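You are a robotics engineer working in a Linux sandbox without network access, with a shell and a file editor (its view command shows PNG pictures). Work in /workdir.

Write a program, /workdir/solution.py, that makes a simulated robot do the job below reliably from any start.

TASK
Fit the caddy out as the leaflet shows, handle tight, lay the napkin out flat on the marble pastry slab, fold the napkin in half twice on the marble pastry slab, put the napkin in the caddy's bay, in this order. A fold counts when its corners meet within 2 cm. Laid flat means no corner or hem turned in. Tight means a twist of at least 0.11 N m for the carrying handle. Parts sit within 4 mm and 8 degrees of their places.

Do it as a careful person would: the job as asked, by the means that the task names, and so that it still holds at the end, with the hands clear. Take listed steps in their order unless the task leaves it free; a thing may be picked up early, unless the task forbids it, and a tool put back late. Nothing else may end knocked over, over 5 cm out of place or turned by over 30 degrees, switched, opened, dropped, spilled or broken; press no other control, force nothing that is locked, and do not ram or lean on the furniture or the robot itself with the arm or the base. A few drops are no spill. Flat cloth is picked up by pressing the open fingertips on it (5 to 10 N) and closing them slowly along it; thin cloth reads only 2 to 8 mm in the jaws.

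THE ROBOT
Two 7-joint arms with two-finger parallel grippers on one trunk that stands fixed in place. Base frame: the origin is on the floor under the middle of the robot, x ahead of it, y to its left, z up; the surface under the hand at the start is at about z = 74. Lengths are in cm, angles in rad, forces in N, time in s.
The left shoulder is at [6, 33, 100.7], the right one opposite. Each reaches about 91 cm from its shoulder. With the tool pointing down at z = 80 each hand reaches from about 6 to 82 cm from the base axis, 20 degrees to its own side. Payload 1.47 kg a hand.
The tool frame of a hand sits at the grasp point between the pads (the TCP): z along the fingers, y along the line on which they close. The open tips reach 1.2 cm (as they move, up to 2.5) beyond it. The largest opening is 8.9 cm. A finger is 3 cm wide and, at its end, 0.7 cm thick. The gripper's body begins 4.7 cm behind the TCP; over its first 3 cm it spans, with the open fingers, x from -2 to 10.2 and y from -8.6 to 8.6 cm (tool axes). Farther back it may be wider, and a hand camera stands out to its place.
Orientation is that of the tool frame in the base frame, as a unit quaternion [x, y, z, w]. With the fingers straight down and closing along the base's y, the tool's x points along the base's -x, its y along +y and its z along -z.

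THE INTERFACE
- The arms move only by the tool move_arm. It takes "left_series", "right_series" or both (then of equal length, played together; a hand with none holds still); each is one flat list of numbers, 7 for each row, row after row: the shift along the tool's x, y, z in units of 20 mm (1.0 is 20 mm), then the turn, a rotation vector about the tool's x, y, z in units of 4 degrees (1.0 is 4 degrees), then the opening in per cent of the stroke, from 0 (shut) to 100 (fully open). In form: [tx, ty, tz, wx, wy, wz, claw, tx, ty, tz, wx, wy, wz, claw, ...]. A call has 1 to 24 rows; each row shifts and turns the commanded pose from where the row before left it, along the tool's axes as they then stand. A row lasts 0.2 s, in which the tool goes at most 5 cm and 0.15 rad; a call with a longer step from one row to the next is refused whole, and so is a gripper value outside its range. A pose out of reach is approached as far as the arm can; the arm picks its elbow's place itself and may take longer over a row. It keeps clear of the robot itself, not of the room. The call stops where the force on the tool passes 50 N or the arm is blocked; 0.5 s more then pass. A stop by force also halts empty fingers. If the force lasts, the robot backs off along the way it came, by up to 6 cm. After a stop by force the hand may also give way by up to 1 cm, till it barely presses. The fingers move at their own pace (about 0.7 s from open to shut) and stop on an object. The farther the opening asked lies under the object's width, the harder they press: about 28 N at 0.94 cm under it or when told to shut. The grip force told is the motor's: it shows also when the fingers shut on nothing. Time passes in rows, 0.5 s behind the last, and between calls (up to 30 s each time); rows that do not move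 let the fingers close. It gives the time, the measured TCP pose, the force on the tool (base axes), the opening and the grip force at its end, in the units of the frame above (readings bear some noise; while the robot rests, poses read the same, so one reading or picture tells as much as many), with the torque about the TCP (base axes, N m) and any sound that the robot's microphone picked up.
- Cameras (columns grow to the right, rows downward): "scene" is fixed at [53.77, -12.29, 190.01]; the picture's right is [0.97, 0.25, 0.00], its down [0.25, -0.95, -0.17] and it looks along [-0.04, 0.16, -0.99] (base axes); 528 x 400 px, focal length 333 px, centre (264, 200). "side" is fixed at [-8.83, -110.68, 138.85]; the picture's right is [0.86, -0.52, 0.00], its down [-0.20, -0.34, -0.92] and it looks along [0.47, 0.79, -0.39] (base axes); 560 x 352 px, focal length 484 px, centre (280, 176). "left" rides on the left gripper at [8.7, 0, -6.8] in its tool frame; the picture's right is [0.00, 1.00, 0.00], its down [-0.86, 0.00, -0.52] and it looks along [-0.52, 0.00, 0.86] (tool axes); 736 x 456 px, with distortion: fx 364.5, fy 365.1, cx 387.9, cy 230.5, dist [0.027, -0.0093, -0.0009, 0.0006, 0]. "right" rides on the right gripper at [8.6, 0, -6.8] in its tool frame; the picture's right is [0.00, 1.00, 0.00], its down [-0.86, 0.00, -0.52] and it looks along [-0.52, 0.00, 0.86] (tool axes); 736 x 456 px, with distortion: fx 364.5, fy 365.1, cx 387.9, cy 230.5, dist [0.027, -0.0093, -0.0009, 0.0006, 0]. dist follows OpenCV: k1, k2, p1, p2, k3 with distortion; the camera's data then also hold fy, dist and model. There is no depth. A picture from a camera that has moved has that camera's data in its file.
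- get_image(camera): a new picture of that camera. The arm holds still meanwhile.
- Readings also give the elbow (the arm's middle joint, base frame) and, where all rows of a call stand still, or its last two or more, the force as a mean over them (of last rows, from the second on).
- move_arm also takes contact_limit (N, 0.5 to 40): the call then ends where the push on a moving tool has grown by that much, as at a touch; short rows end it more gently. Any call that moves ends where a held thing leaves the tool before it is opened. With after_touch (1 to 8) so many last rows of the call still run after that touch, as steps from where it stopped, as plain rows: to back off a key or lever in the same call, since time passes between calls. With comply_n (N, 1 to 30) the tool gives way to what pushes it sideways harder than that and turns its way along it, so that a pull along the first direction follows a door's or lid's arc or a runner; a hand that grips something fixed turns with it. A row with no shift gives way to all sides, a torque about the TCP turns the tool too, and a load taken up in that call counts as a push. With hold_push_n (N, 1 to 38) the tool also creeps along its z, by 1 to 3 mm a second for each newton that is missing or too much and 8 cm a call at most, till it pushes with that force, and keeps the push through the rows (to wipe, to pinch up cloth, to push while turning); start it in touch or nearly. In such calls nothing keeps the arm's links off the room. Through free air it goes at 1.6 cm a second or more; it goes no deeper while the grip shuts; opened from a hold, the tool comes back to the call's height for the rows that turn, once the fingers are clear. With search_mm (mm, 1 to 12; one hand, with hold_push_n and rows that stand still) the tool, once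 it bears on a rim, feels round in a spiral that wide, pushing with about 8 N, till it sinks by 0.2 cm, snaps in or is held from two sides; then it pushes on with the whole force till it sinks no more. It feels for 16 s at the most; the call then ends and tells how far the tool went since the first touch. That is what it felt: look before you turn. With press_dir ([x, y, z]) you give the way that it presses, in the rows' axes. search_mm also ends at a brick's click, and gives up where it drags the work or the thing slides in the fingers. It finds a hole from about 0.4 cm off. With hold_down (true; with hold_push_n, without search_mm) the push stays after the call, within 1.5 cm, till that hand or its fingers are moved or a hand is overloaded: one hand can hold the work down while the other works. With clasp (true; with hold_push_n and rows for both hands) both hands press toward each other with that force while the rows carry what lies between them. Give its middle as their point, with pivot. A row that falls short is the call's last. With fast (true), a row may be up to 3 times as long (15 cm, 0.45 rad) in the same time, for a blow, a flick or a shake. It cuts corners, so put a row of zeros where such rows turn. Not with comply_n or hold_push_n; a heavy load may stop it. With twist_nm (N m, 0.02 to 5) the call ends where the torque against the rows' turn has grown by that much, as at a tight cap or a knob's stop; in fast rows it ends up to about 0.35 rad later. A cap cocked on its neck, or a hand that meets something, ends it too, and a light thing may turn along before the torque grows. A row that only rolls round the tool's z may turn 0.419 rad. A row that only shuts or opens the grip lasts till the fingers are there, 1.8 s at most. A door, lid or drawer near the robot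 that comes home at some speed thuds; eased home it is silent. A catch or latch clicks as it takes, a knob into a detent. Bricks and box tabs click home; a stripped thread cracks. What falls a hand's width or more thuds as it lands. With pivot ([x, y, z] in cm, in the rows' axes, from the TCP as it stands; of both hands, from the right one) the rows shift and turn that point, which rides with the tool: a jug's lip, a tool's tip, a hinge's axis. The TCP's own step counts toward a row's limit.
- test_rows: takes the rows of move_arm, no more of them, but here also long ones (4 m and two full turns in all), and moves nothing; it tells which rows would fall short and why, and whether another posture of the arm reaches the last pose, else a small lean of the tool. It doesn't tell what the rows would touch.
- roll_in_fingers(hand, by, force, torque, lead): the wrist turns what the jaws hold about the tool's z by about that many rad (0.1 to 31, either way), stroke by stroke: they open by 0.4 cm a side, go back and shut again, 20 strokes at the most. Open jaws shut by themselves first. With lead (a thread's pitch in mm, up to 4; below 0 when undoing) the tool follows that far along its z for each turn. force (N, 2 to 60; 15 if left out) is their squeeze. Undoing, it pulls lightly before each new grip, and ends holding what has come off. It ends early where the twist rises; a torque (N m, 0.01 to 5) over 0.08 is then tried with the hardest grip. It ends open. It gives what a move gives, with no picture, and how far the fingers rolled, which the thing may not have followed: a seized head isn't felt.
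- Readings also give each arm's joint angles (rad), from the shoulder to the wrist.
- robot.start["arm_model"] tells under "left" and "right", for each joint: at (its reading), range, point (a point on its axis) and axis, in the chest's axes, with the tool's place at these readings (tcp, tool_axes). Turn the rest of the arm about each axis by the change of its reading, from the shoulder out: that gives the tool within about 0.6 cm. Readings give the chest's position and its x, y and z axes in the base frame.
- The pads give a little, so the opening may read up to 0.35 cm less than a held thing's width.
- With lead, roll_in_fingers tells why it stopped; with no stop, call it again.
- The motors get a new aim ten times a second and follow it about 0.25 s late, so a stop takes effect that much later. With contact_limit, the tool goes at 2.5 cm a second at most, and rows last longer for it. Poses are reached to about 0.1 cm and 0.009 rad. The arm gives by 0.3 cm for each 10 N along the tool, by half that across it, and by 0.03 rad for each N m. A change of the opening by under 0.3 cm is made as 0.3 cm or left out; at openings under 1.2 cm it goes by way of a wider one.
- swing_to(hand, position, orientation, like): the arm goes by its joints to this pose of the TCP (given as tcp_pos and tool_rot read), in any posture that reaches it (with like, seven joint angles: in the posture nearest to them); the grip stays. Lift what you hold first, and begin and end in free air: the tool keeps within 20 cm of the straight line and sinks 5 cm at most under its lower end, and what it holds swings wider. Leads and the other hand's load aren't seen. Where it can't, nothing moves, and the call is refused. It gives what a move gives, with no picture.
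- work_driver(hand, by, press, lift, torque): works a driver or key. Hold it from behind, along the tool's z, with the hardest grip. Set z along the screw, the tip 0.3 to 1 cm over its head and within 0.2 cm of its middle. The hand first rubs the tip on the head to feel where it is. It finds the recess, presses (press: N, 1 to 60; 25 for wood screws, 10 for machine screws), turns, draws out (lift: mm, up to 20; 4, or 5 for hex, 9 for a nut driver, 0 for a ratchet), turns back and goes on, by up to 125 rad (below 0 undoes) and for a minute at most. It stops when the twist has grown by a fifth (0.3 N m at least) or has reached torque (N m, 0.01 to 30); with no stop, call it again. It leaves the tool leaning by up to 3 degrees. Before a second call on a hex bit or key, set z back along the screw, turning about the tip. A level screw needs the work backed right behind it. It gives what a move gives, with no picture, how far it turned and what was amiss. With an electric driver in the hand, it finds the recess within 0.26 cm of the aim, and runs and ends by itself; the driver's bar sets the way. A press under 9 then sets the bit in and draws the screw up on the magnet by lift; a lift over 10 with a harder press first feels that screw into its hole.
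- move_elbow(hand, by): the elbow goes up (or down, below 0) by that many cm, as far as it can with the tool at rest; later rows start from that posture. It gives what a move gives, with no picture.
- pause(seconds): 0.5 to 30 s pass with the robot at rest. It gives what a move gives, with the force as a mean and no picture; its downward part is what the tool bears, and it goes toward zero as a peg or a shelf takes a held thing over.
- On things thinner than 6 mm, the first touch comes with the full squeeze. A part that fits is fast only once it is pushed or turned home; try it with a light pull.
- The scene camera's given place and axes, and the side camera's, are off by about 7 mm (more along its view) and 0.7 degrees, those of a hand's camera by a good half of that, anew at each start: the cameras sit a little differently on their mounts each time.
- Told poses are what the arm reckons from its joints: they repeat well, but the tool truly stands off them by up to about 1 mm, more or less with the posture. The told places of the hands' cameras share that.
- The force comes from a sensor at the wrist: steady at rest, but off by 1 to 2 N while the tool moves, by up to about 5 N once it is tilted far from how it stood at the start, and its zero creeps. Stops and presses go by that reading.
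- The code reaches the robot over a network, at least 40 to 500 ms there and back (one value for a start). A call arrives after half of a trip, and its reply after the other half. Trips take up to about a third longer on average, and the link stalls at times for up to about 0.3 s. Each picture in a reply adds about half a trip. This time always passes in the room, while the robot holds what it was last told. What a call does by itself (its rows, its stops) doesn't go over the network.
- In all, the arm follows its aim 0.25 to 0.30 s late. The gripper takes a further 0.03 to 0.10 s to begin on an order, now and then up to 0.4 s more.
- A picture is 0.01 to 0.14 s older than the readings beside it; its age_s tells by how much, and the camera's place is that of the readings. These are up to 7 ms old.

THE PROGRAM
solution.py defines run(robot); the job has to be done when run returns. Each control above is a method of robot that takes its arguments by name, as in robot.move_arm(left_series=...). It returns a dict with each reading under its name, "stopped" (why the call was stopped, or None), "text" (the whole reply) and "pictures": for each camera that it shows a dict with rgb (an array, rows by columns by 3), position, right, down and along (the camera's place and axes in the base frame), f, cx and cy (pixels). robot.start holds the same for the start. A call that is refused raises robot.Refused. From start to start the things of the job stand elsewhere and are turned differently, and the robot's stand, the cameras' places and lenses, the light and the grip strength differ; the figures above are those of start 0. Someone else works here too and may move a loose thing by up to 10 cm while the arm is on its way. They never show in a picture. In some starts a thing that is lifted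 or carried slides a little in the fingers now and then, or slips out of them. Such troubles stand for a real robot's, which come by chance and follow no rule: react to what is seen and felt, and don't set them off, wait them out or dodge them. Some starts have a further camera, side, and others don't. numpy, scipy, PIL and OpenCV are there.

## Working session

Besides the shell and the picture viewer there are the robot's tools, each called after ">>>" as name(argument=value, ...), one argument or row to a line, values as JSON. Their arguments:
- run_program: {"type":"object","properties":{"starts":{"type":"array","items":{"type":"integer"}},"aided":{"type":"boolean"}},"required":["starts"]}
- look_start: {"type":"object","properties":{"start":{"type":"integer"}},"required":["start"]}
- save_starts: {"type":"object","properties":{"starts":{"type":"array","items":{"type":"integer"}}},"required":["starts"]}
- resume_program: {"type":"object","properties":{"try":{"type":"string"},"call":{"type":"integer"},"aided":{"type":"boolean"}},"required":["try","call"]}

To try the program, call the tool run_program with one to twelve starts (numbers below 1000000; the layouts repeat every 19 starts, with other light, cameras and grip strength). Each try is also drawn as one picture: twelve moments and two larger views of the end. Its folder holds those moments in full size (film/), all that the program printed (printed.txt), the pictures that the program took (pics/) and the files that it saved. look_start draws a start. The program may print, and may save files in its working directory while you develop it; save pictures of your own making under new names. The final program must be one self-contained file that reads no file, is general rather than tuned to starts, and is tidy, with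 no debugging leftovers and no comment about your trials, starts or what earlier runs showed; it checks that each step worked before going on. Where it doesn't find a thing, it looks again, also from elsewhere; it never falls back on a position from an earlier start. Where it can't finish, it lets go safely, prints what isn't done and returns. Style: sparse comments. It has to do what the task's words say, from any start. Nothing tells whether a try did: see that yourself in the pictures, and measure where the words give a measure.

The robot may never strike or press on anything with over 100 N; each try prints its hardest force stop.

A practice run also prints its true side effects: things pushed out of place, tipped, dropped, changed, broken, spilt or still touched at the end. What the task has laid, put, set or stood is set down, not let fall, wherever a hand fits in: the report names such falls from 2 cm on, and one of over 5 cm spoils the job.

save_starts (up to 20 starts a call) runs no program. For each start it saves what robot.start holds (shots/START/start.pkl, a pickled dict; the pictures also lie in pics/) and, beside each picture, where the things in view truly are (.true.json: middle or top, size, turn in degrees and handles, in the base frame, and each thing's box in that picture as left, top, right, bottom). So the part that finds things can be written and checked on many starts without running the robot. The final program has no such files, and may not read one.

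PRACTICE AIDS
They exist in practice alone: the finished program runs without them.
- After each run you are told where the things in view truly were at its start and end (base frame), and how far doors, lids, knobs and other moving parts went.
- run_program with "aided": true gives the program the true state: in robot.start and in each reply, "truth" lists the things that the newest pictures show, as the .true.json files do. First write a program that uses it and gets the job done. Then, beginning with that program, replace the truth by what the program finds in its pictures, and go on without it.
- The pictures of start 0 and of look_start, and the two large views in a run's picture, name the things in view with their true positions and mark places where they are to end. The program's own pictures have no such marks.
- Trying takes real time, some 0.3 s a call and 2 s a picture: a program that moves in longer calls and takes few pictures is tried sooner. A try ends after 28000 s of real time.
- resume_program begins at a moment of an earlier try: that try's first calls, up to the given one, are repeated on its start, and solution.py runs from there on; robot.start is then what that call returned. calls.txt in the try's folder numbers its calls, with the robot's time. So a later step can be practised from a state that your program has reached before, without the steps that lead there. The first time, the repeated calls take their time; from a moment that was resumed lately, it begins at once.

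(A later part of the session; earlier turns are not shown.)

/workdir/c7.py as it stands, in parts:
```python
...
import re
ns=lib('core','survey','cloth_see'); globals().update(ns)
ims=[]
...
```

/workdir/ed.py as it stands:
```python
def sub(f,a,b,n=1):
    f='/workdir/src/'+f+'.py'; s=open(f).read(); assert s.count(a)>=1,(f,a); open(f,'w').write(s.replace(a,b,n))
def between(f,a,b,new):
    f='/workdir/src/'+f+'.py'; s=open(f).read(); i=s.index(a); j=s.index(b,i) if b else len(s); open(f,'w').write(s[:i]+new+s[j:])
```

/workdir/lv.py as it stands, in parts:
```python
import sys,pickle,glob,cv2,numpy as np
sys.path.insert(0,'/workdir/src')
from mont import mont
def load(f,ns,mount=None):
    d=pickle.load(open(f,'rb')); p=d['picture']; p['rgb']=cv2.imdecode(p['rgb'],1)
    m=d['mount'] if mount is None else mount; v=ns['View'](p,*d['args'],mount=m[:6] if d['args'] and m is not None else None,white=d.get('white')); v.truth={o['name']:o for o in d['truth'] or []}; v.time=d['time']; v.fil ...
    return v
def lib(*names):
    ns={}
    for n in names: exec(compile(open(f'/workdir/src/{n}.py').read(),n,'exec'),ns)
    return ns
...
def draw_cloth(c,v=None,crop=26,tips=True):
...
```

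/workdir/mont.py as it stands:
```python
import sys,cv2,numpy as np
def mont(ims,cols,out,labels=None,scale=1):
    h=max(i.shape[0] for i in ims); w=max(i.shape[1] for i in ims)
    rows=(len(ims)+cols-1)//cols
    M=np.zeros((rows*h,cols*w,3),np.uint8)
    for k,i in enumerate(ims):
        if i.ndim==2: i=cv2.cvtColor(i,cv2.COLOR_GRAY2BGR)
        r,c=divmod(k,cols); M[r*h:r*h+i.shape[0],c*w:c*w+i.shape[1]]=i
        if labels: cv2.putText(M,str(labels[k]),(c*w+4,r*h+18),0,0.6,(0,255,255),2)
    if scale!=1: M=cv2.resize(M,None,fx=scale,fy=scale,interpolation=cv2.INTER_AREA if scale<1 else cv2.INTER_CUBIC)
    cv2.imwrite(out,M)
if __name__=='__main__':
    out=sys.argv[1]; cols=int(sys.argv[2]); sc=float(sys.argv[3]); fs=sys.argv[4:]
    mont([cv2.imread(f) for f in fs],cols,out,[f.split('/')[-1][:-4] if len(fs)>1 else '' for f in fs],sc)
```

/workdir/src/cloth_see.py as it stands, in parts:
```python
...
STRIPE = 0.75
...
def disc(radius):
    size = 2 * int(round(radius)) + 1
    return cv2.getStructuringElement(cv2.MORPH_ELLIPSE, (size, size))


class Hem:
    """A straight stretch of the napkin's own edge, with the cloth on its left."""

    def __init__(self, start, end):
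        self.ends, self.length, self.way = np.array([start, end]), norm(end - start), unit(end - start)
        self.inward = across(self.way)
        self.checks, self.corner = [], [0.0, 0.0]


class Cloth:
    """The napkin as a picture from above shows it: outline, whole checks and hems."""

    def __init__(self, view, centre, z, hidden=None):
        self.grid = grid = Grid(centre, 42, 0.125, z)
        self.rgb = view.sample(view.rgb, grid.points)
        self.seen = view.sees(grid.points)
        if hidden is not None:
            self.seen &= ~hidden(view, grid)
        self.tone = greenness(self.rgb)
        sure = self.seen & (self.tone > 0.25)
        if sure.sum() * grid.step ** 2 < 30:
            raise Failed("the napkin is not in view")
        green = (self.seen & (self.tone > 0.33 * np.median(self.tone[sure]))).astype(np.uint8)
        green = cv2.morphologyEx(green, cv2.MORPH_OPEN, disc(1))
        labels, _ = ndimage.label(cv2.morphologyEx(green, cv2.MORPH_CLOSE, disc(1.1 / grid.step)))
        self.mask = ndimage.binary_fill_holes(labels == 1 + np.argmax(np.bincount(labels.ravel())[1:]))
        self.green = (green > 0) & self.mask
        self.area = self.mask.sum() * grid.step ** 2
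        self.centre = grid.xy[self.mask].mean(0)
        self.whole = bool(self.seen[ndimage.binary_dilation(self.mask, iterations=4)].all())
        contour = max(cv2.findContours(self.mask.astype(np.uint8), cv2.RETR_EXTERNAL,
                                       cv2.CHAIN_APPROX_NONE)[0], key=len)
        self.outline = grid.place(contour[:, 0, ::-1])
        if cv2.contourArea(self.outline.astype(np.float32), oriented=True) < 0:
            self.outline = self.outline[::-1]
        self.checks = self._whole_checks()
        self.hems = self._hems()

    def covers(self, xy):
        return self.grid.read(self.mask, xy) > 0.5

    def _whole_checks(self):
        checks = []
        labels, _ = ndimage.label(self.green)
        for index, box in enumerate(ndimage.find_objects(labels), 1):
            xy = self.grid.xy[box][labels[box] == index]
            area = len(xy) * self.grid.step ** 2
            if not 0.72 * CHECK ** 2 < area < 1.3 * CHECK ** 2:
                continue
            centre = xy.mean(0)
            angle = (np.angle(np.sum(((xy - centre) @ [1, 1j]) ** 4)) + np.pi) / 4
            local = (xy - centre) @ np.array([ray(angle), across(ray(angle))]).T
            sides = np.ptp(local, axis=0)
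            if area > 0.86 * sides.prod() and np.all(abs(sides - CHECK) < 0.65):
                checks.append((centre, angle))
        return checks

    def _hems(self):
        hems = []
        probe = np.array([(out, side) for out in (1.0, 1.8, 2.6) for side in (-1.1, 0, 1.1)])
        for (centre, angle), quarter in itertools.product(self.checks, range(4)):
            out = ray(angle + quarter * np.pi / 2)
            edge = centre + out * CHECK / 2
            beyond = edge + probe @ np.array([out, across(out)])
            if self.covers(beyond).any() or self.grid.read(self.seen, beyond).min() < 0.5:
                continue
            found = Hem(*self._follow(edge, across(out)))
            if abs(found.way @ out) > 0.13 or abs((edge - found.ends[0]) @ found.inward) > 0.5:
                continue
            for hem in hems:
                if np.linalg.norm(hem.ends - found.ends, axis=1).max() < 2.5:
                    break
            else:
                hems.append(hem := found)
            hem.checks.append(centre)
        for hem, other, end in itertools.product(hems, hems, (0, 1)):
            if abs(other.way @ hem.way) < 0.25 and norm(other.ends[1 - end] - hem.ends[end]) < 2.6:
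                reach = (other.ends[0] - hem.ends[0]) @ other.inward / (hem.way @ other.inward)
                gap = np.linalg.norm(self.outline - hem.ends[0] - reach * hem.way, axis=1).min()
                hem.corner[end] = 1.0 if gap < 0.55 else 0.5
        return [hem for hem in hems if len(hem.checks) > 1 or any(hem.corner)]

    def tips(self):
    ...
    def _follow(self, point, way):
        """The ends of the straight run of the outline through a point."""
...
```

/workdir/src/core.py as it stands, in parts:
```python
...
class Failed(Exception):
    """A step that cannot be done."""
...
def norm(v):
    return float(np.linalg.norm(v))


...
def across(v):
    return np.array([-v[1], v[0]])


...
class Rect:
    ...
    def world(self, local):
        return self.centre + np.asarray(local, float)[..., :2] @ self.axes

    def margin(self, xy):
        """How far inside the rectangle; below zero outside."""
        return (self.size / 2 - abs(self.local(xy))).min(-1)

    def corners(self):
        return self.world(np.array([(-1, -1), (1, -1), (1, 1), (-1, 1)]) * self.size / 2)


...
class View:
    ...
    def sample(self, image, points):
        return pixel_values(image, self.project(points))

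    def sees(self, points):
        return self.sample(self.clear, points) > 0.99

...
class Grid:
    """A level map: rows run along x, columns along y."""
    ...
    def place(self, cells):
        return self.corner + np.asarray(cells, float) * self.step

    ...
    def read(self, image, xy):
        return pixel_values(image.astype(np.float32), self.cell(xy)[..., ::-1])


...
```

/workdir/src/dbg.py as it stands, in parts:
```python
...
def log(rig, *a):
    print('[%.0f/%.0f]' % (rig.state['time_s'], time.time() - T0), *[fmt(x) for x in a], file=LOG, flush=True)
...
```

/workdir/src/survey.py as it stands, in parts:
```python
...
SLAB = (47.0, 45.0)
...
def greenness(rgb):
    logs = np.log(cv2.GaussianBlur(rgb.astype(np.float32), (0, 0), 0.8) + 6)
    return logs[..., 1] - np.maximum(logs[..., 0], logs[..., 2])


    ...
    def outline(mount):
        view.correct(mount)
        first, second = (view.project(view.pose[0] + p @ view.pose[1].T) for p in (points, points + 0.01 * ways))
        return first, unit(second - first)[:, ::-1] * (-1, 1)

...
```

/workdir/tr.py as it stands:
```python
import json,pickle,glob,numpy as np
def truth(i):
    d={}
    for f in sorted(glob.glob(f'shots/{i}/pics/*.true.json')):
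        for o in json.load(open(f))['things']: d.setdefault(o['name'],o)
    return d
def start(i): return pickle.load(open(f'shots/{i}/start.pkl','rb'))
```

View /tmp/a1.png

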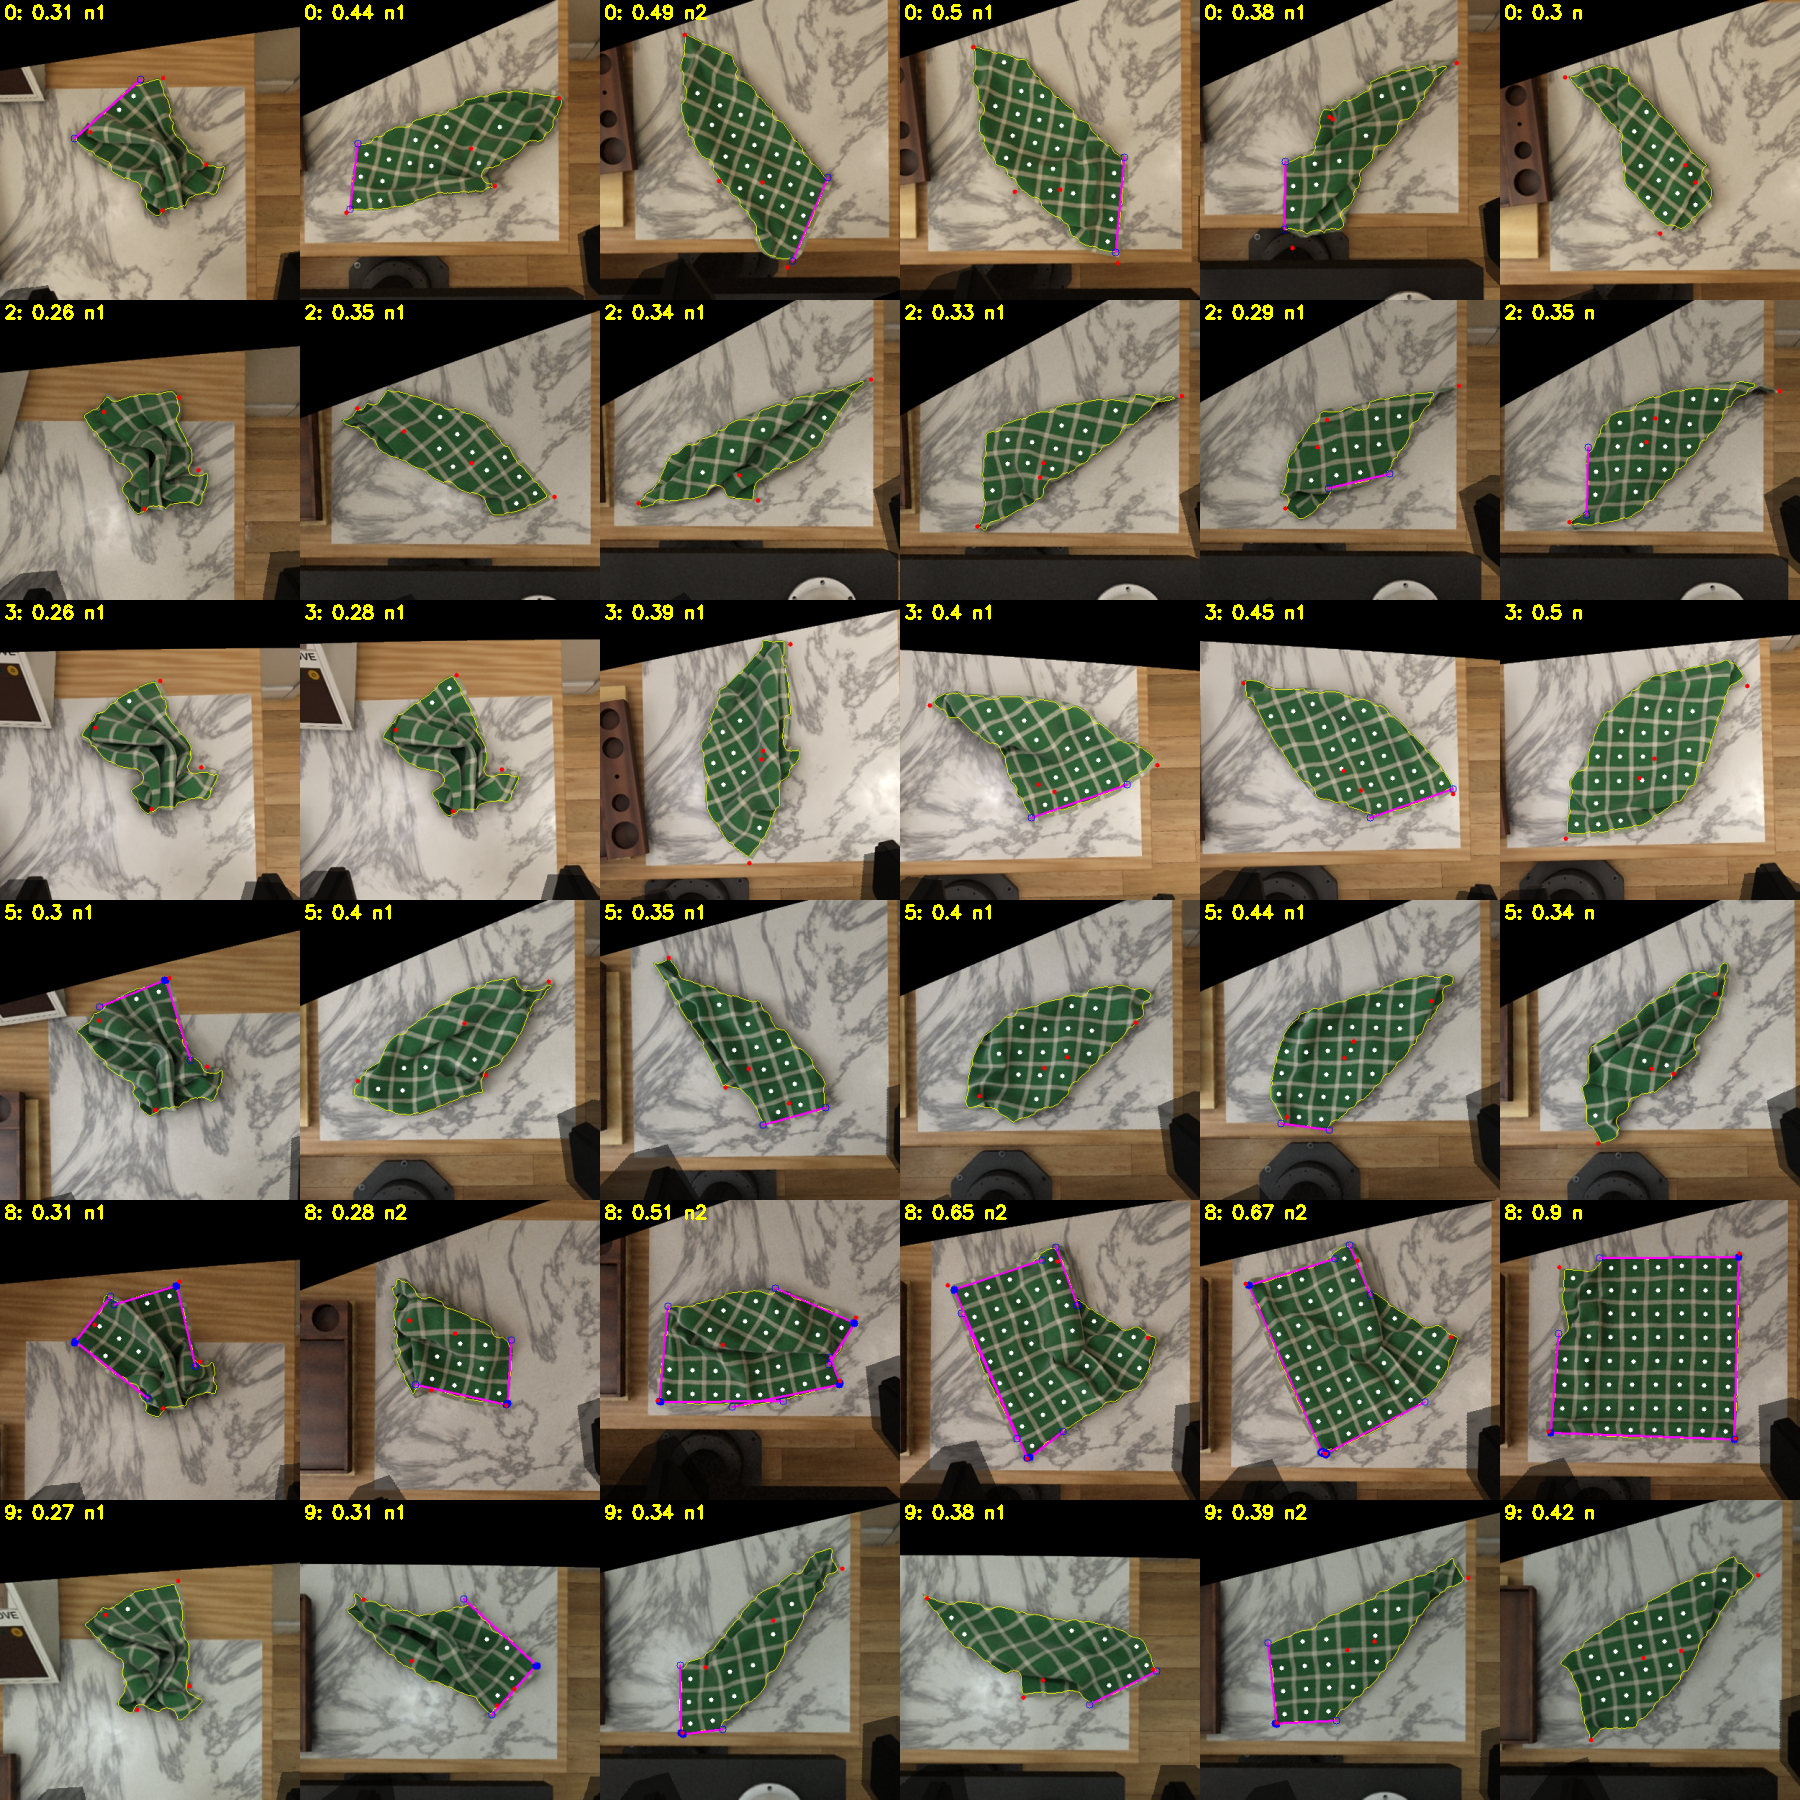

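View /tmp/a2.png

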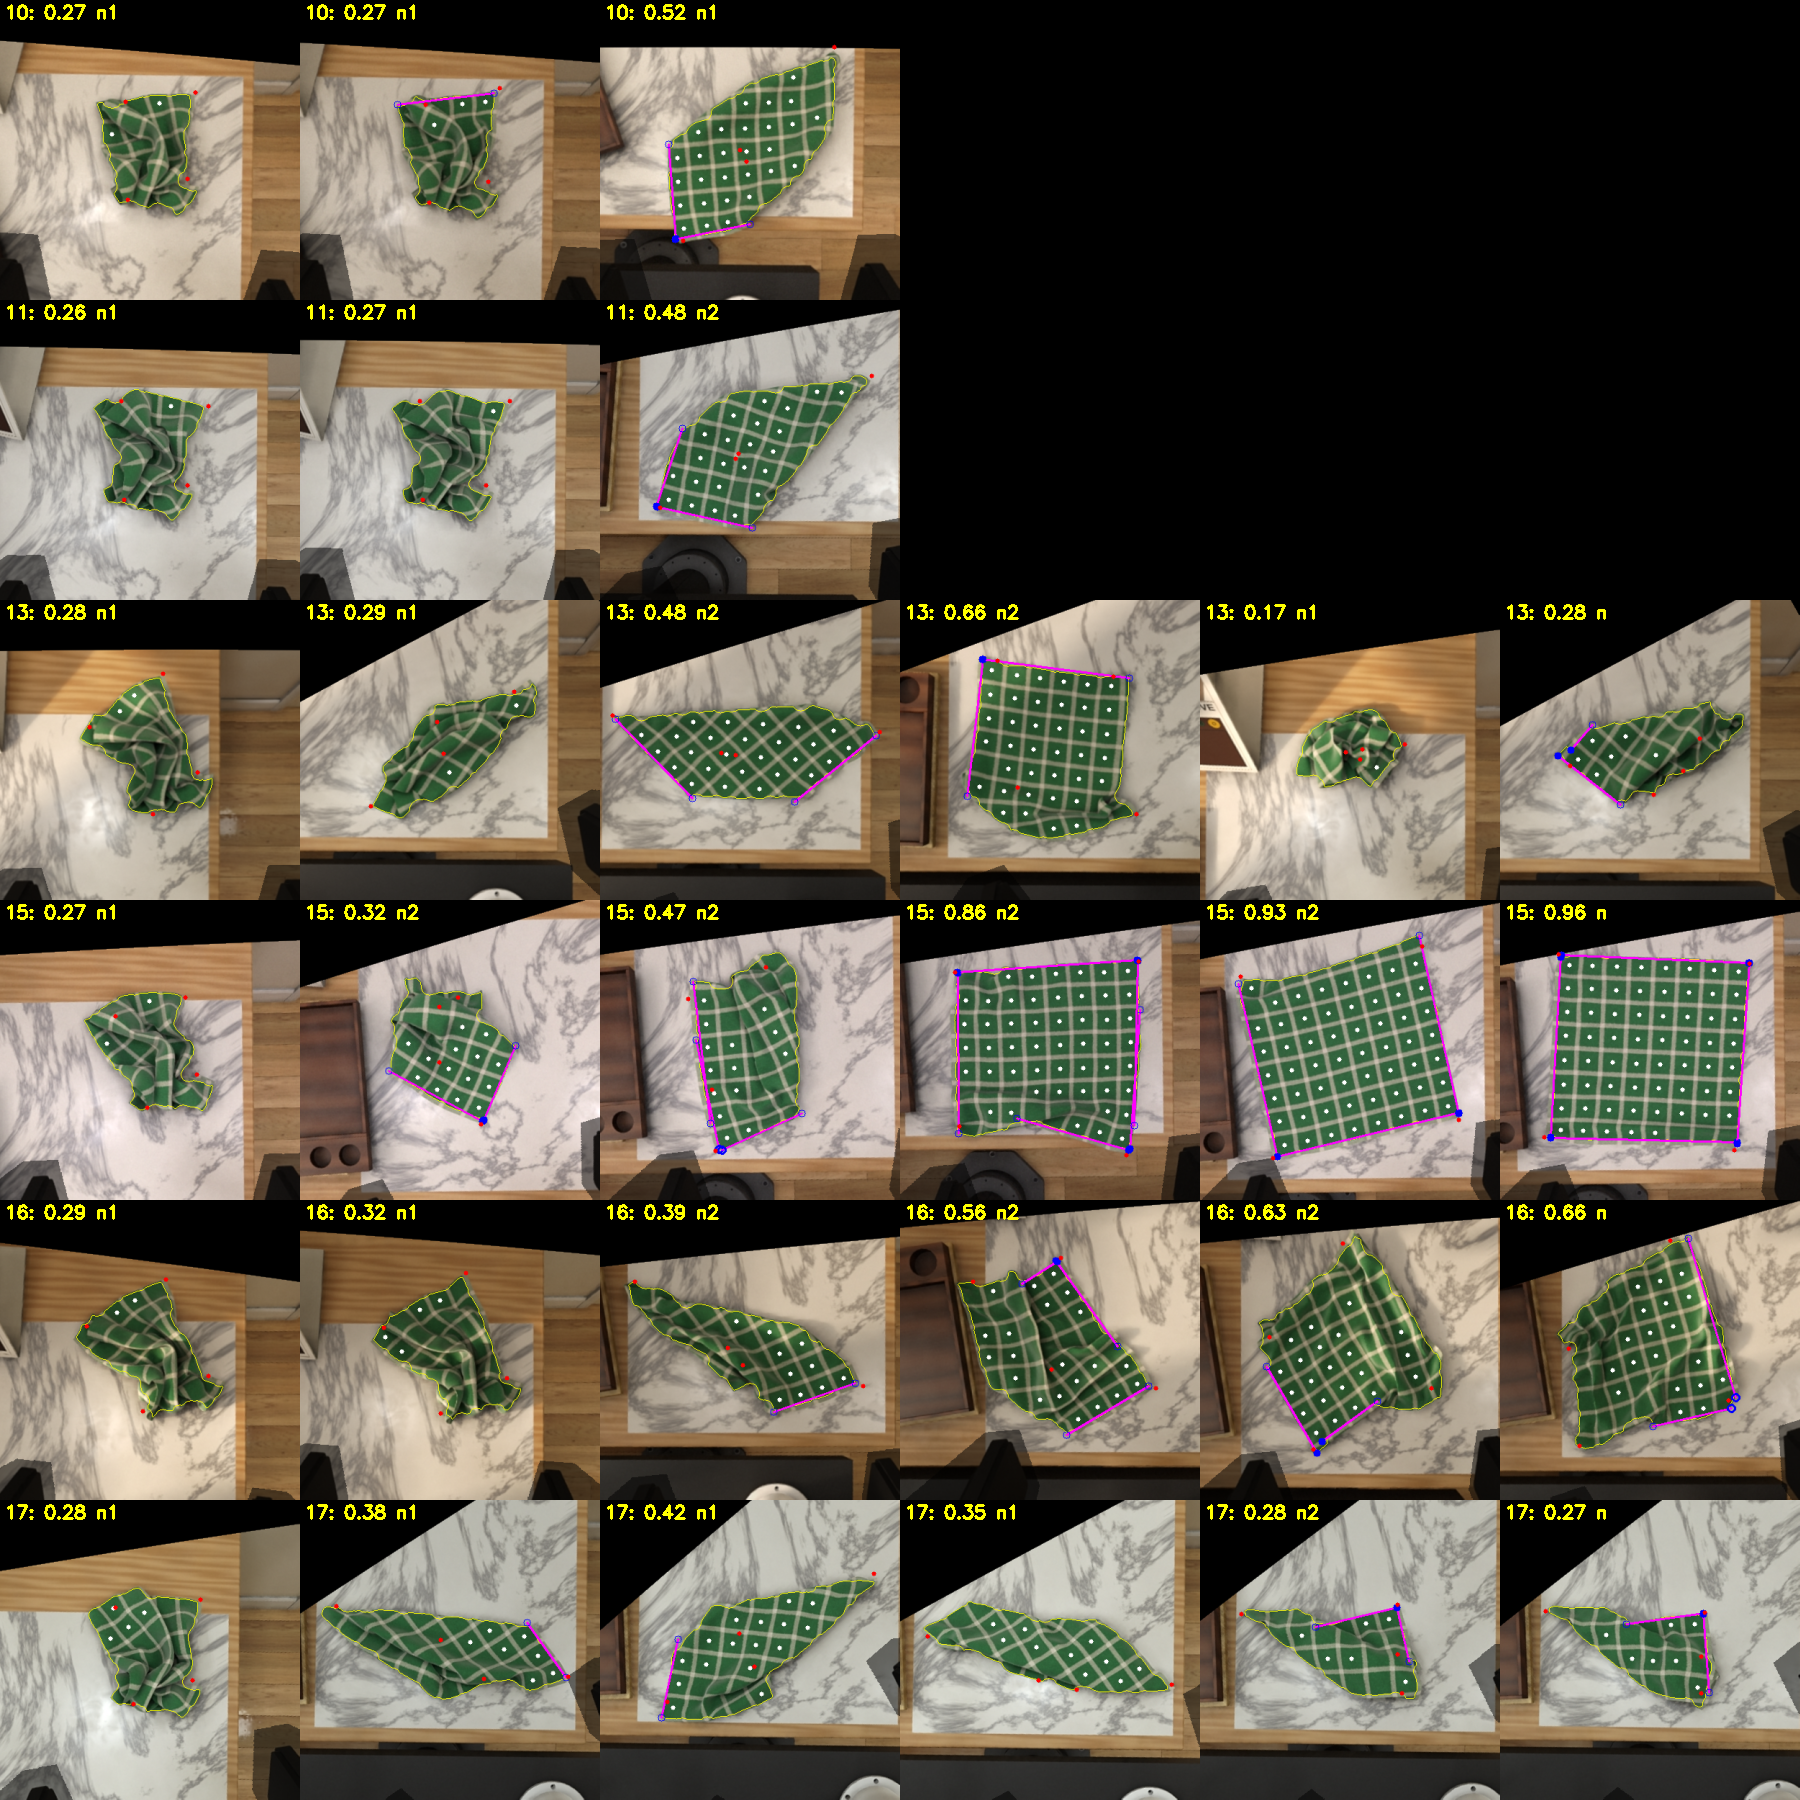

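```bash
cd /workdir && cp src/cloth_see.py src/cloth_see_old.txt && cp src/cloth_do.py src/cloth_do_old.txt && cat > /tmp/e.py <<'EOF'
import sys; sys.path.insert(0,'/workdir')
from ed import *
between('cloth_see','class Cloth:','    def covers',"""class Cloth:
    \"\"\"The napkin as pictures from above show it: outline, whole checks and hems.\"\"\"

    def __init__(self, views, centre, z, slab):
        self.grid = grid = Grid(centre, 42, 0.125, z)
        self.rgb, self.seen = np.zeros(grid.shape + (3,), np.uint8), np.zeros(grid.shape, bool)
        for view in views:
            seen = view.sees(grid.points)
            self.rgb[seen], self.seen = view.sample(view.rgb, grid.points)[seen], self.seen | seen
        self.tone = greenness(self.rgb)
        sure = self.seen & (self.tone > 0.25)
        if sure.sum() * grid.step ** 2 < 30:
            raise Failed("the napkin is not in view")
        green = (self.seen & (self.tone > 0.33 * np.median(self.tone[sure]))).astype(np.uint8)
        green = cv2.morphologyEx(green, cv2.MORPH_OPEN, disc(1))
        self.mask = self._with_border(largest(cv2.morphologyEx(green, cv2.MORPH_CLOSE, disc(1.1 / grid.step))), slab)
        self.green = (green > 0) & self.mask
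        self.area = self.mask.sum() * grid.step ** 2
        self.centre = grid.xy[self.mask].mean(0)
        self.cut = grid.xy[ndimage.binary_dilation(self.mask, iterations=8) & ~self.seen]
        contour = max(cv2.findContours(self.mask.astype(np.uint8), cv2.RETR_EXTERNAL,
                                       cv2.CHAIN_APPROX_NONE)[0], key=len)
        self.outline = grid.place(contour[:, 0, ::-1])
        if cv2.contourArea(self.outline.astype(np.float32), oriented=True) < 0:
            self.outline = self.outline[::-1]
        self.checks = self._whole_checks()
        self.hems = self._hems()

    def _with_border(self, mask, slab):
        \"\"\"Adds the pale stripes along the edge, which are yellower than the marble beside them.\"\"\"
        logs = np.log(cv2.GaussianBlur(self.rgb.astype(np.float32), (0, 0), 1.0) + 4)
        tint, away = logs[..., 1] - logs[..., 2], ndimage.distance_transform_edt(~mask) * self.grid.step
        marble = self.seen & (slab.margin(self.grid.xy) > 0.5)
        ring = (marble & (away > 1.3) & (away < 3)).astype(np.float32)
        beside = cv2.GaussianBlur(tint * ring, (0, 0), 12) / (cv2.GaussianBlur(ring, (0, 0), 12) + 1e-6)
        pale = marble & (away < 1.1) & (tint > beside + 0.065)
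        return largest(mask | cv2.morphologyEx((mask | pale).astype(np.uint8), cv2.MORPH_OPEN, disc(2)))

    @cached_property
    def shape(self):
        \"\"\"The rectangle that fits the outline best.\"\"\"
        centre, size, angle = cv2.minAreaRect(self.outline.astype(np.float32))
        rect = Rect(centre, math.radians(angle), size)
        for _ in range(3):
            local = rect.local(self.outline)
            axis = np.argmin(rect.size / 2 - abs(local), 1)
            sides = [local[(axis == i) & (sign * local[:, i] > 0)] for i in (0, 1) for sign in (-1, 1)]
            if min(map(len, sides)) < 10:
                break
            spread = np.concatenate([(side - side.mean(0)) @ (1, 1j) * (1j if i < 2 else 1) for i, side in enumerate(sides)])
            low, high = np.reshape([np.median(side[:, i // 2]) for i, side in enumerate(sides)], (2, 2)).T
            rect = Rect(rect.world((low + high) / 2), rect.angle + np.angle((spread ** 2).sum()) / 2, high - low)
        return rect

    @cached_property
    def flaws(self):
        \"\"\"How far the outline strays from its rectangle, and how far it stays from that one's corners.\"\"\"
        return (float(abs(self.shape.margin(self.outline)).max()),
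                float(np.linalg.norm(self.outline[:, None] - self.shape.corners(), axis=-1).min(0).max()))

    def bite(self, point, reach=3.7):
        \"\"\"The middle of the cloth that lies near a point of the outline.\"\"\"
        cloth = self.grid.xy[self.mask]
        return cloth[np.linalg.norm(cloth - point, axis=1) < reach].mean(0)

""")
sub('cloth_see','class Hem:','''def largest(mask):
    labels, _ = ndimage.label(mask)
    return ndimage.binary_fill_holes(labels == 1 + np.argmax(np.bincount(labels.ravel())[1:]))


class Hem:''')
sub('cloth_see','for out in (1.0, 1.8, 2.6)','for out in (1.5, 2.2, 2.9)')
sub('cloth_see','''            found = Hem(*self._follow(edge, across(out)))
            if abs(found.way @ out) > 0.13 or abs((edge - found.ends[0]) @ found.inward) > 0.5:''',
'''            found = Hem(*self._follow(self.outline[np.argmin(np.linalg.norm(self.outline - edge, axis=1))], across(out)))
            if abs(found.way @ out) > 0.13 or not -0.5 < (edge - found.ends[0]) @ found.inward < STRIPE + 0.5:''')
EOF
python /tmp/e.py
cat > c8.py <<'EOF'
from lv import *
import re,time
from tr import truth
ns=lib('core','survey','cloth_see'); globals().update(ns)
ims=[];lab=[]
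for s,i in ((8,5),(15,3),(15,4),(15,5),(13,3),(13,2),(10,2),(11,2),(16,5),(8,3),(9,4),(3,5)):
    txt=open(f'runs/007_start{s}/log.txt').read(); k=int(re.findall(r'LOOK (\d+)',txt)[i])
    v=load(f'runs/007_start{s}/view_{k:03d}_right.pkl',ns); slab=Rect(truth(s)['marble pastry slab']['top'],0,SLAB)
    t=time.time(); c=Cloth([v],v.truth['napkin']['centre'],74.2,slab)
    q=np.array(v.truth['napkin']['own_corners'])
    print(s,i,v.truth['napkin']['lies_open'],'area',round(c.area/33**2,2),c.shape.size.round(2),np.round(c.flaws,2),(c.shape.centre-q.mean(0)[:2]).round(2),np.linalg.norm(q-np.roll(q,1,0),axis=1).round(1),q[:,2],round(time.time()-t,2))
    ims.append(draw_cloth(c,v,tips=False)); lab.append(s)
mont(ims,4,'/tmp/a.png',lab)
EOF
python c8.py
```

```text
8 5 0.9 area 0.92 [31.87 31.77] [2.51 2.62] [-0.21 -0.2 ] [32.4 28.6 31.4 32.2] [74.3 74.1 74.1 74.3] 0.2
15 3 0.86 area 0.87 [29.23 32.17] [2.47 1.66] [ 0.79 -0.17] [29.4 26.8 32.  33.7] [74.1 74.1 74.1 74.3] 0.16
15 4 0.93 area 0.95 [31.01 33.22] [1.28 0.91] [-0.18  0.12] [32.9 32.  32.  30.9] [74.1 74.1 74.1 74.1] 0.15
15 5 0.96 area 0.99 [33.15 32.28] [0.79 0.85] [ 0.14 -0.11] [33.1 31.8 33.1 32.4] [74.1 74.1 74.1 74.1] 0.15
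13 3 0.66 area 0.68 [26.19 28.74] [3.11 4.35] [-2.99  3.14] [24.2 21.2 22.4 20.4] [74.1 74.1 74.1 74.1] 0.13
13 2 0.48 area 0.49 [15.2  39.31] [5.22 7.43] [-2.44 -1.36] [27.8 25.3 22.5 20. ] [73.3 74.4 74.6 74.1] 0.13
10 2 0.52 area 0.54 [17.82 35.96] [3.84 5.42] [ 0.82 -0.3 ] [24.2 18.6 17.7 25.1] [74.1 74.5 75.4 74.1] 0.13
11 2 0.48 area 0.49 [17.55 34.42] [6.16 8.76] [ 1.19 -0.27] [27.6 15.6 16.5 26.7] [74.7 74.8 75.4 74.1] 0.12
16 5 0.66 area 0.68 [28.49 26.84] [4.69 6.48] [ 2.22 -1.32] [25.8 29.6 27.1 17. ] [74.2 74.1 74.1 74.5] 0.12
8 3 0.65 area 0.66 [29.55 23.99] [5.21 3.21] [-1.68  0.25] [33.1 19.4 20.6 29.7] [74.1 74.2 74.1 74.1] 0.13
9 4 0.39 area 0.4 [13.61 38.28] [6.8  7.47] [ 1.11 -0.39] [24.4 19.7 22.1 17.7] [74.1 74.1 75.  74.1] 0.13
3 5 0.5 area 0.52 [17.29 35.34] [4.54 6.44] [2.88 0.52] [24.6 16.5 20.6 20.5] [74.1 75.  74.7 74.9] 0.13
```

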